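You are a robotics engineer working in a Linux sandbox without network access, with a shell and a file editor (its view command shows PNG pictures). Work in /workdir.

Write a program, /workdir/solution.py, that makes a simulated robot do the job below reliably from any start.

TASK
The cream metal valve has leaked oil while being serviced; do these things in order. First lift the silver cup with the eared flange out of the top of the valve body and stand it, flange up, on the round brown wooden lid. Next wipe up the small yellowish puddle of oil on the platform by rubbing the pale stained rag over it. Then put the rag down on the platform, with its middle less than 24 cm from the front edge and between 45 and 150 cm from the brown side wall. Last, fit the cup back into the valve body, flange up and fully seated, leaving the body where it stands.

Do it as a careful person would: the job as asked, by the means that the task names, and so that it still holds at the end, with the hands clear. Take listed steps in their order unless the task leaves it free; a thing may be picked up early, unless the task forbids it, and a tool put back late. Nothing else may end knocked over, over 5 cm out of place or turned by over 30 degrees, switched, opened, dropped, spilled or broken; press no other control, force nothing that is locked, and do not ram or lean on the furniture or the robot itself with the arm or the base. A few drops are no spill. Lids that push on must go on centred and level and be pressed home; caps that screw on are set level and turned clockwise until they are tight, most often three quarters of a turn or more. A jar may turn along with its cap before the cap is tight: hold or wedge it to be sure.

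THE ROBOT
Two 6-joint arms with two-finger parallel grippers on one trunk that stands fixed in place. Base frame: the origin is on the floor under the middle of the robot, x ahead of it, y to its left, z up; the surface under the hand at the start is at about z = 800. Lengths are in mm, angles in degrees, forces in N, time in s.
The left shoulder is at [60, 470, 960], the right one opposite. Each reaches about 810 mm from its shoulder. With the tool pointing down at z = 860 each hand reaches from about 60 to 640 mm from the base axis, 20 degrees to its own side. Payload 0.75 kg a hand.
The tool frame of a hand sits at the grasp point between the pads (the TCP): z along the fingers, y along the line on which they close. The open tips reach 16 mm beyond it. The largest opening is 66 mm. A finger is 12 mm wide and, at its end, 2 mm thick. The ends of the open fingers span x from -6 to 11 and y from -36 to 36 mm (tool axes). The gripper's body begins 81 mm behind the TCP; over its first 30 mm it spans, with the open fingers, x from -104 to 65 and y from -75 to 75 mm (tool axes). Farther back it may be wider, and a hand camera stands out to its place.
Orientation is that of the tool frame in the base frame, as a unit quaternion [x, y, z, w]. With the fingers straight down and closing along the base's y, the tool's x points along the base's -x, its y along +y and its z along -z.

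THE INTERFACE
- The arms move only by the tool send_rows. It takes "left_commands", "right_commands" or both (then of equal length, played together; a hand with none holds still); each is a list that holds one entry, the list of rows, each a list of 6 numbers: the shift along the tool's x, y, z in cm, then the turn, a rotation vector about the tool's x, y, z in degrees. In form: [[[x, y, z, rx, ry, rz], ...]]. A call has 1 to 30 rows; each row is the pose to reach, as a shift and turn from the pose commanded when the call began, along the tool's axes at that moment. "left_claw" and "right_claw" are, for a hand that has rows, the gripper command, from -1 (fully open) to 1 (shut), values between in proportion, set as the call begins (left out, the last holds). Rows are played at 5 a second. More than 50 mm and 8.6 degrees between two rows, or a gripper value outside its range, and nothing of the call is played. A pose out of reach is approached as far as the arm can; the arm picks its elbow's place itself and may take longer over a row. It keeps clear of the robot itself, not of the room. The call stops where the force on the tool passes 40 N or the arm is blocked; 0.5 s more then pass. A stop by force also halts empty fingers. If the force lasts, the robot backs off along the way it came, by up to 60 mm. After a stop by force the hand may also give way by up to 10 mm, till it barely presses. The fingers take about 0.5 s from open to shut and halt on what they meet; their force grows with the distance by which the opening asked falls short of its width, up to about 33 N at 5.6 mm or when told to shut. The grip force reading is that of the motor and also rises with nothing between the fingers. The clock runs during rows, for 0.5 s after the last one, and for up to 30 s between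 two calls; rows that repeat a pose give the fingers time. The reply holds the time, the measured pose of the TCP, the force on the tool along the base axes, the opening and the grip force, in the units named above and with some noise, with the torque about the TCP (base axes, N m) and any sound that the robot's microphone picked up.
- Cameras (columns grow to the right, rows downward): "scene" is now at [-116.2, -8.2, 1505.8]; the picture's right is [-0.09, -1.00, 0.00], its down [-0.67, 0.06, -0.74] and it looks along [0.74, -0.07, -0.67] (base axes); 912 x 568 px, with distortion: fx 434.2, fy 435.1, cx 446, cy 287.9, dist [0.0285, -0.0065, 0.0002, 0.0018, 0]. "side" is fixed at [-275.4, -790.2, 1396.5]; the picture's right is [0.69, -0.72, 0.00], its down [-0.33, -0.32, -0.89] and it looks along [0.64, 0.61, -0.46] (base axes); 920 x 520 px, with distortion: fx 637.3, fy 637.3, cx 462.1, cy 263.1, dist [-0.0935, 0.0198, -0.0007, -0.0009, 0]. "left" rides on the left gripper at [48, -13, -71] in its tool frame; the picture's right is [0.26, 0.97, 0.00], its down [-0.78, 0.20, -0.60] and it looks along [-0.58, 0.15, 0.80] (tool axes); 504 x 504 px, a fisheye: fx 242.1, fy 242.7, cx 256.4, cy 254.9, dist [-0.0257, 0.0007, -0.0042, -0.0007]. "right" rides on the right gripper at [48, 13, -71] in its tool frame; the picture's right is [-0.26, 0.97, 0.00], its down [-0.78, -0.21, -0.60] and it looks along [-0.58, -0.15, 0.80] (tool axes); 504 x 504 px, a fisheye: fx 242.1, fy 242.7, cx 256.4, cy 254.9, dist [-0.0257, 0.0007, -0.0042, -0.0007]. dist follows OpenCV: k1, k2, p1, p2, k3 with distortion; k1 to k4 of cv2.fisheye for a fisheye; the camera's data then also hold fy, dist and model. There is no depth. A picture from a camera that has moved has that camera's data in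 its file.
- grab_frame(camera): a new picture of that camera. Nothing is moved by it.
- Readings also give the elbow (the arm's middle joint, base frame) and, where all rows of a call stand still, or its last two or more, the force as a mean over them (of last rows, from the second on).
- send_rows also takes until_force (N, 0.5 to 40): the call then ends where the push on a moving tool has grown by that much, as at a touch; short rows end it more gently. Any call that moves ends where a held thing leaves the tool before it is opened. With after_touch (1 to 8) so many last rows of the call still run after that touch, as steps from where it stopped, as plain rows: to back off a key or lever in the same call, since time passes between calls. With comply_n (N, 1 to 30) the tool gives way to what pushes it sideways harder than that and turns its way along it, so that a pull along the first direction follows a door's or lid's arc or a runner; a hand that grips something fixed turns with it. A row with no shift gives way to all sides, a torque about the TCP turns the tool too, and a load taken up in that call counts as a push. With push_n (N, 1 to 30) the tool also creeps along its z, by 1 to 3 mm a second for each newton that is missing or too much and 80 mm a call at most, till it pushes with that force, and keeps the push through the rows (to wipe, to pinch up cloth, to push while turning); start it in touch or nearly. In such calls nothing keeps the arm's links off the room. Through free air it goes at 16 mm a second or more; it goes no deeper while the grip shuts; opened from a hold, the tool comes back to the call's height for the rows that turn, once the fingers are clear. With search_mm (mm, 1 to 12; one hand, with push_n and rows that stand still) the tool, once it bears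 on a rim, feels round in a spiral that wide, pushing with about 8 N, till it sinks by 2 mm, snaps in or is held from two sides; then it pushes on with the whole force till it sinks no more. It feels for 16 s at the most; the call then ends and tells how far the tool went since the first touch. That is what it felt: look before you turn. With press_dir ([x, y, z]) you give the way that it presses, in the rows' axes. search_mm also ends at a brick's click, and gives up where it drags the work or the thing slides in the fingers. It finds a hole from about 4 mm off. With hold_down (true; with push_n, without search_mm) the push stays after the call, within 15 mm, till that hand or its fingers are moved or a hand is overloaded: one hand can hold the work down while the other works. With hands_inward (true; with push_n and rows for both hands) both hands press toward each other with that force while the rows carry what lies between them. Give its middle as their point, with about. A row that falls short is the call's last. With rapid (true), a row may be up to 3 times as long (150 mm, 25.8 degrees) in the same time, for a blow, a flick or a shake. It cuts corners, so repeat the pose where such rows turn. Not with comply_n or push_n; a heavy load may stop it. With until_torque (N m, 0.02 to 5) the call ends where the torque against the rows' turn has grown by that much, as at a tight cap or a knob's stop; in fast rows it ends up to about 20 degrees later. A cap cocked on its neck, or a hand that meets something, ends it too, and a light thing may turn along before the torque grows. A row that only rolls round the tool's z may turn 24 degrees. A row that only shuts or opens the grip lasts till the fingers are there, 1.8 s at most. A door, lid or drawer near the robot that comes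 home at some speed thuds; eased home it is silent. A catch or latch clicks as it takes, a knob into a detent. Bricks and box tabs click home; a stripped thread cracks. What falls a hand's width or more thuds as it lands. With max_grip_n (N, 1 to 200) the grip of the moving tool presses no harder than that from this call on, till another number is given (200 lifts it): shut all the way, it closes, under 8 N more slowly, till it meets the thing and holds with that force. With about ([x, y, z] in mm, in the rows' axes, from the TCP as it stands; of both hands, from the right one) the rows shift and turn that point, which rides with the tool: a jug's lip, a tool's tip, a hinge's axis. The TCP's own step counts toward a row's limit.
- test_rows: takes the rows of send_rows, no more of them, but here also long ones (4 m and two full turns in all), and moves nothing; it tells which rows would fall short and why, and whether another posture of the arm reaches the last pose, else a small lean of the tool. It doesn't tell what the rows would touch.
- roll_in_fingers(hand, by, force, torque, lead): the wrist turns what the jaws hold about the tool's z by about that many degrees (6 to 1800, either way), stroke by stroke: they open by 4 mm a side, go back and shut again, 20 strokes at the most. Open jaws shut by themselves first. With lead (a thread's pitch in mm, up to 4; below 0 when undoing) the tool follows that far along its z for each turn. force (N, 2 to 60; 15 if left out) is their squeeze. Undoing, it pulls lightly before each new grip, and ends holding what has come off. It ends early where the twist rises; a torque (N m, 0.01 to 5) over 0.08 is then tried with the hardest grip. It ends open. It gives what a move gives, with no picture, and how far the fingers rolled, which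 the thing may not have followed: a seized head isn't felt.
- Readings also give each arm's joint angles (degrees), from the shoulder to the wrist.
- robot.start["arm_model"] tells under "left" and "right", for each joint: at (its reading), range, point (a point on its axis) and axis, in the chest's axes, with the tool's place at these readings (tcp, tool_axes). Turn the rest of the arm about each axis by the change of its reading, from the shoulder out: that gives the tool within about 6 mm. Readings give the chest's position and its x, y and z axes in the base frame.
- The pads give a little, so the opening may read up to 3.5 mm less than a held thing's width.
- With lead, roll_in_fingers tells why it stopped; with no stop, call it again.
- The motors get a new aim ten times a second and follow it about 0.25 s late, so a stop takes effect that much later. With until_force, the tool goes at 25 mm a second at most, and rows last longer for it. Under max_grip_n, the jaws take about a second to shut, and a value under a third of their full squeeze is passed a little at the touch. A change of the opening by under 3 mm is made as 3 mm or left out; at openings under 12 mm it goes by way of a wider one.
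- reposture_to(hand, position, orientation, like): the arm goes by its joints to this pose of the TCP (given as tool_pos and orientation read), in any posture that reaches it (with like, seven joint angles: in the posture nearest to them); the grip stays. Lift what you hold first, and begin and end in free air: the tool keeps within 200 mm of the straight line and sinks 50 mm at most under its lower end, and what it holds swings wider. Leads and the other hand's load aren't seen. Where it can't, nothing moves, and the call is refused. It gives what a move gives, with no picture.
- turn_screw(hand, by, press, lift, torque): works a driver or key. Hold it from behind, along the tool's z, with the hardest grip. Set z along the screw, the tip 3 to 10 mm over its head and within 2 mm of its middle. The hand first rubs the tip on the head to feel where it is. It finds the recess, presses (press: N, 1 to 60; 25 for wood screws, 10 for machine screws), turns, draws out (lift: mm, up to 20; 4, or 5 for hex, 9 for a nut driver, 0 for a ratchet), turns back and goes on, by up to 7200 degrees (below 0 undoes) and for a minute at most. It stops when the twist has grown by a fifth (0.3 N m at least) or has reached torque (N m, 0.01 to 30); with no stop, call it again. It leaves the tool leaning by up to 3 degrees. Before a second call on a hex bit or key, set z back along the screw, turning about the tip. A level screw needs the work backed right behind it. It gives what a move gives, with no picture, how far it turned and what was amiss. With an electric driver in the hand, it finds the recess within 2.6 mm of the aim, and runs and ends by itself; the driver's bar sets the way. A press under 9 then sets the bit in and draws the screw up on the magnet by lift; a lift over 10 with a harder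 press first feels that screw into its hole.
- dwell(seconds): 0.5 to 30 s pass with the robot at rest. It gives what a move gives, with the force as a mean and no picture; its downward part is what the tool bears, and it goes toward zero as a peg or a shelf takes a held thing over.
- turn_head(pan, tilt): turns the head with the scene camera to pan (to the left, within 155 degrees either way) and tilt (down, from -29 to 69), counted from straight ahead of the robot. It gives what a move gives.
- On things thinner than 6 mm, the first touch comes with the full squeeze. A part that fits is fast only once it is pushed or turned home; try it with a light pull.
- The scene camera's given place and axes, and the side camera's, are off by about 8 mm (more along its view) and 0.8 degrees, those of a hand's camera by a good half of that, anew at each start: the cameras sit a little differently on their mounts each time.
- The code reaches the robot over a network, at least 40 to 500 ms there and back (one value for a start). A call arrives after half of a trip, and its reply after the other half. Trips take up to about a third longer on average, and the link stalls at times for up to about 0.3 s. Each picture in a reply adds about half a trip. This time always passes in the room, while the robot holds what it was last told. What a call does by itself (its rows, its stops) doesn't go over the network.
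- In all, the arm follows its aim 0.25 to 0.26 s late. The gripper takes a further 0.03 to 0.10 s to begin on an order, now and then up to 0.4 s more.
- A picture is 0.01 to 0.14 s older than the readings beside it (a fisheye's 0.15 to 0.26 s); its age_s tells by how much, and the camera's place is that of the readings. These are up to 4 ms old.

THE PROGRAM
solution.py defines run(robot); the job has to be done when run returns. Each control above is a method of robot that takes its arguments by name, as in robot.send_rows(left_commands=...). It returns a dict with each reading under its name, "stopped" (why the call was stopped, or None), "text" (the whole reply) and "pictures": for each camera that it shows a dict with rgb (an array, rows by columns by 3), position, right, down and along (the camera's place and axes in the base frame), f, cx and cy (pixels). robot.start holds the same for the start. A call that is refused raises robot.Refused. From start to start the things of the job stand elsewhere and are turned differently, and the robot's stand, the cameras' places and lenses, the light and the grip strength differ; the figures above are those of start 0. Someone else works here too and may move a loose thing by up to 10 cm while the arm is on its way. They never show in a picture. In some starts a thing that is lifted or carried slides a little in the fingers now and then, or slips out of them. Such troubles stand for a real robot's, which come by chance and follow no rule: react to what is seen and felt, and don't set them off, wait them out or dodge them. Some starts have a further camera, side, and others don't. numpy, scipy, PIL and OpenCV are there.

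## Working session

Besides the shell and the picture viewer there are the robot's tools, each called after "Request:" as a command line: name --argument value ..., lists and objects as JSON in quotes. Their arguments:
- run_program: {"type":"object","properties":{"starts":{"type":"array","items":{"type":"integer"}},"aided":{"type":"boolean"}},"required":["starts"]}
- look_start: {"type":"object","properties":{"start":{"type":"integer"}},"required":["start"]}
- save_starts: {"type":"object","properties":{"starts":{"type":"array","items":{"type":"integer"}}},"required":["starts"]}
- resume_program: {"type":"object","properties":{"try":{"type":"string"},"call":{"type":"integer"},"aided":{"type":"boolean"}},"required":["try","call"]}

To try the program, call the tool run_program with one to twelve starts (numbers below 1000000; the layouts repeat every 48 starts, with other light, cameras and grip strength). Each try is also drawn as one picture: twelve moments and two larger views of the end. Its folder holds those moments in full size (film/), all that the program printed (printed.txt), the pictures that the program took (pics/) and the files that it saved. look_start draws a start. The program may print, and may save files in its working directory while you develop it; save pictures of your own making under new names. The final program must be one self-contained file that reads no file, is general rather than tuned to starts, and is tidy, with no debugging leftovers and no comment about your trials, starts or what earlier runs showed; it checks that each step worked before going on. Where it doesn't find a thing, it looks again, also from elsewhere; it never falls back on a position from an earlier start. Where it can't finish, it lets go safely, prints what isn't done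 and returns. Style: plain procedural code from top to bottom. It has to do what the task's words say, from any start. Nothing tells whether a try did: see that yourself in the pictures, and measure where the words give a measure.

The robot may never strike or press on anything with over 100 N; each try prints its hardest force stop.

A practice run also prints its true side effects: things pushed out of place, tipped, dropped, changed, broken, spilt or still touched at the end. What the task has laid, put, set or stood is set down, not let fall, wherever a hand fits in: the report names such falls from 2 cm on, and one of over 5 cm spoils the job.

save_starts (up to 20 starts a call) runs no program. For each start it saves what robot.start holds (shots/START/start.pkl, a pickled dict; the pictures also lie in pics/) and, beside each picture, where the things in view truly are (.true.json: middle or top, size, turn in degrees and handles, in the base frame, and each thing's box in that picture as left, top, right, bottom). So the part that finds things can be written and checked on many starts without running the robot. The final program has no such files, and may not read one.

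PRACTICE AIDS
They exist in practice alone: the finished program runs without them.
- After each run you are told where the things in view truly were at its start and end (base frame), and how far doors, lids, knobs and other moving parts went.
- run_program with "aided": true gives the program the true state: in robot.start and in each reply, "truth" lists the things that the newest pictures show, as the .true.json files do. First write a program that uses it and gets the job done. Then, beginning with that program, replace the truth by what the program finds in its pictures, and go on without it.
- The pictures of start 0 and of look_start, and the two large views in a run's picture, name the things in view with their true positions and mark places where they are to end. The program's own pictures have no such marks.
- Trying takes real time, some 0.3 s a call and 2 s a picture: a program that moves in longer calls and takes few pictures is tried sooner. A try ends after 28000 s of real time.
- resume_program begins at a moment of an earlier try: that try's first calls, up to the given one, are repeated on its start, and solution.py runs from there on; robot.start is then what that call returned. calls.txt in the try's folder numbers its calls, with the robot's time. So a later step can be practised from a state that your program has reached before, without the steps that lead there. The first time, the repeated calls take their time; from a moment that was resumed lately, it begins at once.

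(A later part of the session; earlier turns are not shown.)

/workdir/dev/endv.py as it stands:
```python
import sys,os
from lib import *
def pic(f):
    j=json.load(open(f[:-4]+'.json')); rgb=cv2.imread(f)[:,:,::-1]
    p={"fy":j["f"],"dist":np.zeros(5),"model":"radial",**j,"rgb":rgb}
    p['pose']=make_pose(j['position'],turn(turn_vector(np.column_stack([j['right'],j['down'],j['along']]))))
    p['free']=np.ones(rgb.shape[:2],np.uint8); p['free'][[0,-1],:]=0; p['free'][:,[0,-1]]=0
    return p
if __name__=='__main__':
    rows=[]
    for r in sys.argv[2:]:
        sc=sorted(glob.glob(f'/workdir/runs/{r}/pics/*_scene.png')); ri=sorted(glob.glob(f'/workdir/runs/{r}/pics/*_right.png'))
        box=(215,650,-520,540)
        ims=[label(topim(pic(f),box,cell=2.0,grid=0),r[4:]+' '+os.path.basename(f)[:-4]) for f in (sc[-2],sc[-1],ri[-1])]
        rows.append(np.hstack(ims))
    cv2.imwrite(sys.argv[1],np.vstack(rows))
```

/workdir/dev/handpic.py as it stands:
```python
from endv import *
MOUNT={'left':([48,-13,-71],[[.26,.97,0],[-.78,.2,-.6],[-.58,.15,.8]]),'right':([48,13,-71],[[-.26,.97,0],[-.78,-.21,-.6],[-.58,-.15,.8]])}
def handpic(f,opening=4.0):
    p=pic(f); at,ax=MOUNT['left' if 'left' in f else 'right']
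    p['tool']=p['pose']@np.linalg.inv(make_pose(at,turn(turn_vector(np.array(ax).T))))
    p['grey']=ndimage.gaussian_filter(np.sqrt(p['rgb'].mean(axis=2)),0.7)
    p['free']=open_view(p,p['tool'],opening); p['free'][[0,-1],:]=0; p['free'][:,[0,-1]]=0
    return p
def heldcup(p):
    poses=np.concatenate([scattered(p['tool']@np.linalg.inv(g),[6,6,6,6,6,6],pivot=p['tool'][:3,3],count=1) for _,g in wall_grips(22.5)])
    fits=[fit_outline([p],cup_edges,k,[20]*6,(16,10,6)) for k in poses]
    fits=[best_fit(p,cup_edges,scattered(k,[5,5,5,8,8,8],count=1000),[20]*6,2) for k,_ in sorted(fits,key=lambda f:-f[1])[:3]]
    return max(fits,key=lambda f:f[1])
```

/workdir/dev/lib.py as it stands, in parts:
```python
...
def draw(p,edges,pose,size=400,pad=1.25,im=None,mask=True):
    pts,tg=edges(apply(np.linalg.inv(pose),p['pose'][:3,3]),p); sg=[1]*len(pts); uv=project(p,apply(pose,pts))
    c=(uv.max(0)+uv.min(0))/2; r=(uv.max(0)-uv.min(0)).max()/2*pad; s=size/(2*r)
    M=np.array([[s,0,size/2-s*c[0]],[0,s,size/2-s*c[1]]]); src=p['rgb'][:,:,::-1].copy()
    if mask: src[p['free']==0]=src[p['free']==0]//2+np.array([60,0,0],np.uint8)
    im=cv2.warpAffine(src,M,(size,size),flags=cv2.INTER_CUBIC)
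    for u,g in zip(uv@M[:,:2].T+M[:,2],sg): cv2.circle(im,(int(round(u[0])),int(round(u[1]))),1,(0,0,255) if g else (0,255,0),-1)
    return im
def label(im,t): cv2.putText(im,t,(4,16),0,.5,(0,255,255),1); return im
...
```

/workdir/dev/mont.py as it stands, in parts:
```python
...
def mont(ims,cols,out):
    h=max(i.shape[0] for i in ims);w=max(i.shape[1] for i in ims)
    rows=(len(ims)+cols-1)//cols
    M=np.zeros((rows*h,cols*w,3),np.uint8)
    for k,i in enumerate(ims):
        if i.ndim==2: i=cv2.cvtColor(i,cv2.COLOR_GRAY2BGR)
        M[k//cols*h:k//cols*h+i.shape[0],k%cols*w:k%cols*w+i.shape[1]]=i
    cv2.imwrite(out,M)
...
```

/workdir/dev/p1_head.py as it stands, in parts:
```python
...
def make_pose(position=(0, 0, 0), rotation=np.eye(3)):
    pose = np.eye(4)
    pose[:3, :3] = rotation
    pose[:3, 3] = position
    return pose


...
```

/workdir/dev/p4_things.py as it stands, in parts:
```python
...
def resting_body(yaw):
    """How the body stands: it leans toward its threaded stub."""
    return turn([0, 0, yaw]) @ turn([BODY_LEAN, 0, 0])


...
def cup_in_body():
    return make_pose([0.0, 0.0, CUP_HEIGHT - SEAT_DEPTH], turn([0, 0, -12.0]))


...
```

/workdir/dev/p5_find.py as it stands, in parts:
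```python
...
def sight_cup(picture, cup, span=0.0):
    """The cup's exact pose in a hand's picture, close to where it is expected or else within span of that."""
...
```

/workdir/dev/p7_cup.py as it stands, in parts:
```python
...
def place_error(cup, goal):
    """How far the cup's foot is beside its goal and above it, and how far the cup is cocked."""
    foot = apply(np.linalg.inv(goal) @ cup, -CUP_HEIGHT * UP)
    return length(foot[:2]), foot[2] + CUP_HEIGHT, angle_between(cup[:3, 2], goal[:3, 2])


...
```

View /tmp/a.png

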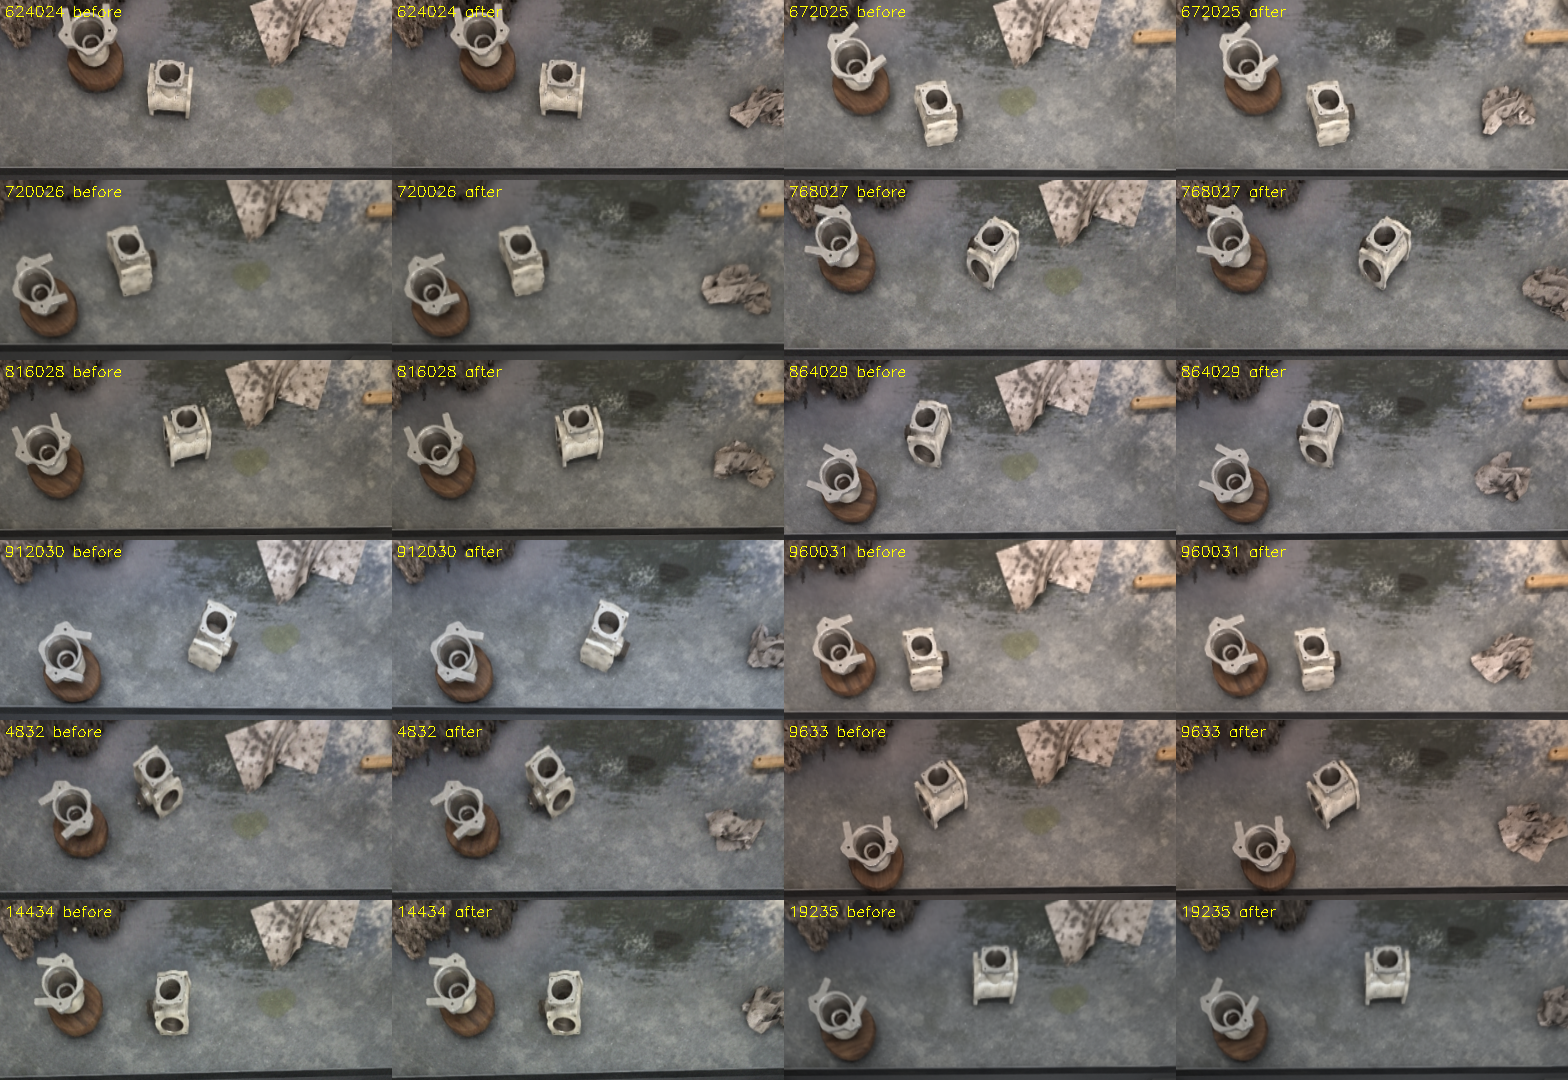

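View /tmp/b.png

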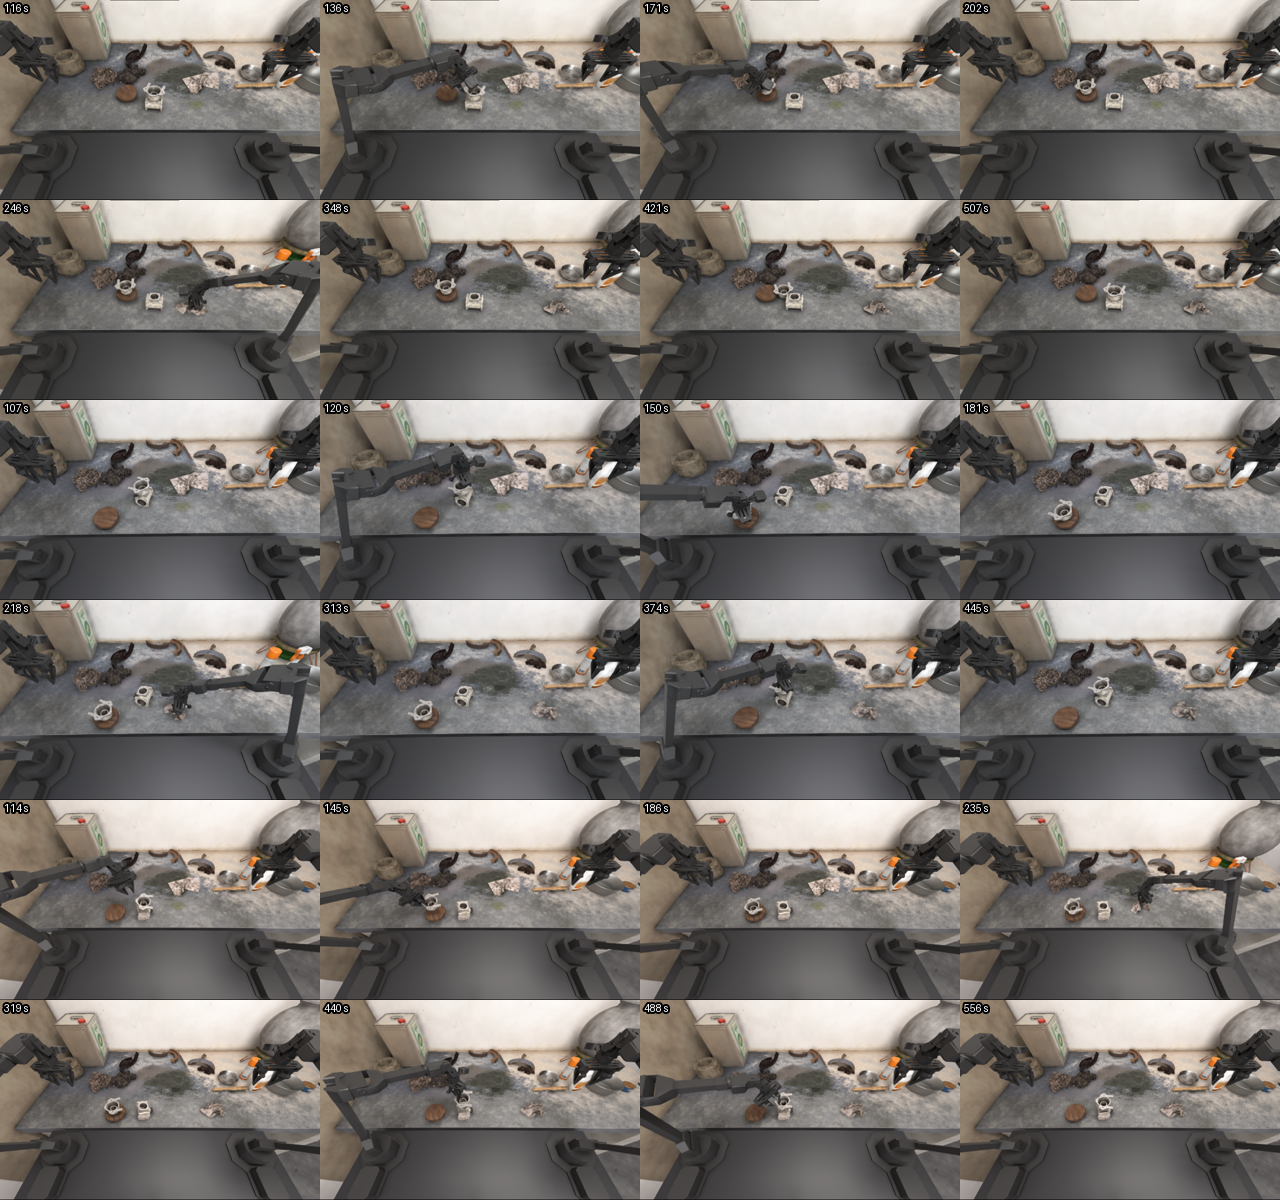

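```bash
cd /workdir/dev; python3 - <<'EOF'
from handpic import *
r='/workdir/runs/034_start960031/pics/'; first=[f for f in sorted(glob.glob(r+'*_left.png')) if int(f[-12:-9])>30][0]
ims=[]; ref=None
for f in [first]+[r+n+'_left.png' for n in ('254','299','353')]:
    p=handpic(f,66); guess=make_pose([315,86,885],resting_body(12))@cup_in_body(); c=sight_cup(p,guess,span=60.)
    ref=c if ref is None else ref
    print(f[-12:-4],'beside/above/cocked vs. start',np.round(place_error(c,ref),1))
    ims.append(label(draw(p,cup_edges,c,size=330,pad=1.5,mask=False),f[-12:-4]))
mont(ims,4,'/tmp/a.png')
EOF
```

```text
  sight 0.76 [314.7   81.91 929.32] [-1.5   1.57 -2.82 -0.57  0.45  2.75]
044_left beside/above/cocked vs. start [0. 0. 0.]
  sight 0.83 [309.13  84.69 934.2 ] [-7.07  4.35  2.05 -5.45 -7.09  1.56]
254_left beside/above/cocked vs. start [2.2 5.  9. ]
  sight 0.78 [312.16  86.22 935.4 ] [ -4.05   5.88   3.25 -11.36  -3.17   4.03]
299_left beside/above/cocked vs. start [ 5.5  6.6 11.4]
  sight 0.87 [314.04  81.11 928.73] [-2.16  0.78 -3.42 -0.67  0.26  2.71]
353_left beside/above/cocked vs. start [ 1.1 -0.5  0.2]
```

View /tmp/a.png

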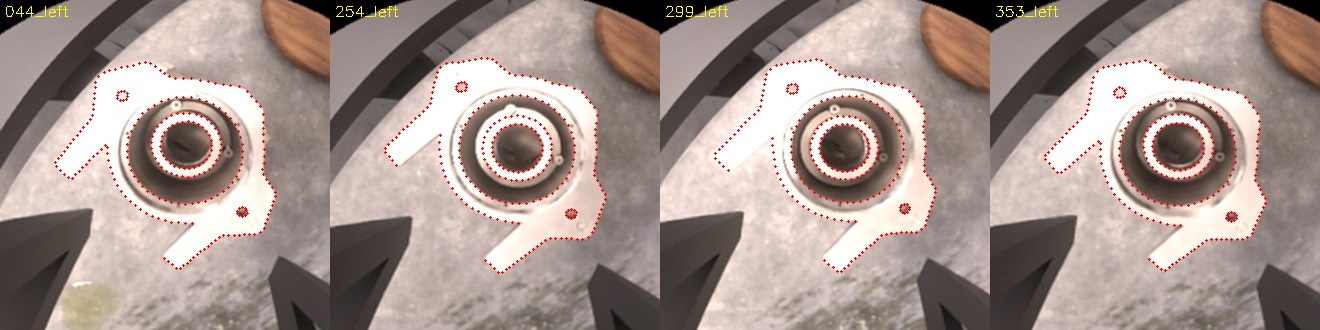

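```bash
cd /workdir/dev; cmp ../solution.py final_v2.py && ./mk moved.py && echo "test build in place"
```

```text
test build in place
```

Request:
run_program --starts '[1464]' --aided true

```text
start 1464: the program ran to its end; ended at 526 s after 271 calls; force stops 0; side effects: none; picture: runs/035_start1464/film.png
truly, at the start (base frame, mm): flanged cup middle [379.0, 9.0, 905.0], turned 72.0 degrees; wooden lid middle [454.0, 185.0, 819.0], turned -47.0 degrees; wiping rag middle [579.0, -328.0, 806.0], its own corners [[458.0, -243.0, 801.0], [508.0, -422.0, 801.0], [663.0, -464.0, 801.0], [610.0, -190.0, 801.0]], 78% lying open; platform front strip top [340.0, -200.0, 800.0], turned -90.0 degrees; valve body seat top [371.0, 10.0, 877.0], turned 84.0 degrees; valve body middle [378.0, 8.0, 841.0], turned 84.0 degrees; flake of brake lining middle [548.0, 296.0, 801.0], turned -82.0 degrees; oily cotton waste middle [639.0, 173.0, 819.0]
truly, at the end (base frame, mm): flanged cup middle [379.0, 6.0, 905.0], turned 74.0 degrees; wooden lid middle [454.0, 185.0, 819.0], turned -47.0 degrees; wiping rag middle [345.0, -480.0, 813.0], its own corners [[298.0, -506.0, 801.0], [390.0, -524.0, 801.0], [396.0, -434.0, 803.0], [353.0, -460.0, 800.0]], 22% lying open; platform front strip top [340.0, -200.0, 800.0], turned -90.0 degrees; valve body seat top [372.0, 7.0, 877.0], turned 84.0 degrees; wire brush middle [515.0, -650.0, 820.0], turned -86.0 degrees; flake of brake lining middle [548.0, 296.0, 801.0], turned -82.0 degrees; degreaser spray trigger middle [527.0, -816.0, 1025.0], turned to -0.0 degrees (shut 0.0, open 20.0); pale cotton waste middle [616.0, 374.0, 825.0]; plaster chip middle [576.0, 249.0, 802.0], turned -60.0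 degrees
truly, parts that move: degreaser spray trigger turns from 0 (shut) to 20 (open) degrees: -0 at the start, -0 to -0 on the way, -0 at the end
TEST valve off by [-12.8  32.6] lid off by [-43.3  73.2] hand blind to lid True
The cup isn't where it was.
TEST rag off by [22.1 55.8]
TEST cup and lid off by [-4.9 59.8] body off by [-35.   -1.7]
The cup isn't where it was.
All done.
```

```bash
cd /workdir/dev; cp final_v2.py ../solution.py; cmp ../solution.py ../runs/034_start19235/solution.py && echo "solution.py is byte-identical to the file tested in run 034"; python3 lint.py ../solution.py | head -1; grep -c -E 'TEST|log\(|pickle|open\(|truth' ../solution.py; grep -E 'lid seen|on lid| rag |oil left' ../runs/035_start1464/log.txt | cut -c1-110
```

```text
solution.py is byte-identical to the file tested in run 034
unused local cup_edges _picture
0
 20 t154 on lid? [194.8  38.2   7.2] [454.7 183.2 838. ]
 25 t191   lid seen [454.7 183.2 838. ] None
 29 t234 on lid? [ 6.  -0.6  0.8] [450.7 181.2 838. ]
 33 t252 rag [ 592.1 -272.2] 29912 (array([ 569.7, -305.7]), 20488)
 35 t266 rag [ 568. -326.] 29356 (array([ 572.8, -323. ]), 22196)
 36 t388 oil left 0
 37 t393 rag lies [ 342.1 -486.5] 132.05738928497306 1238.496102885039
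```

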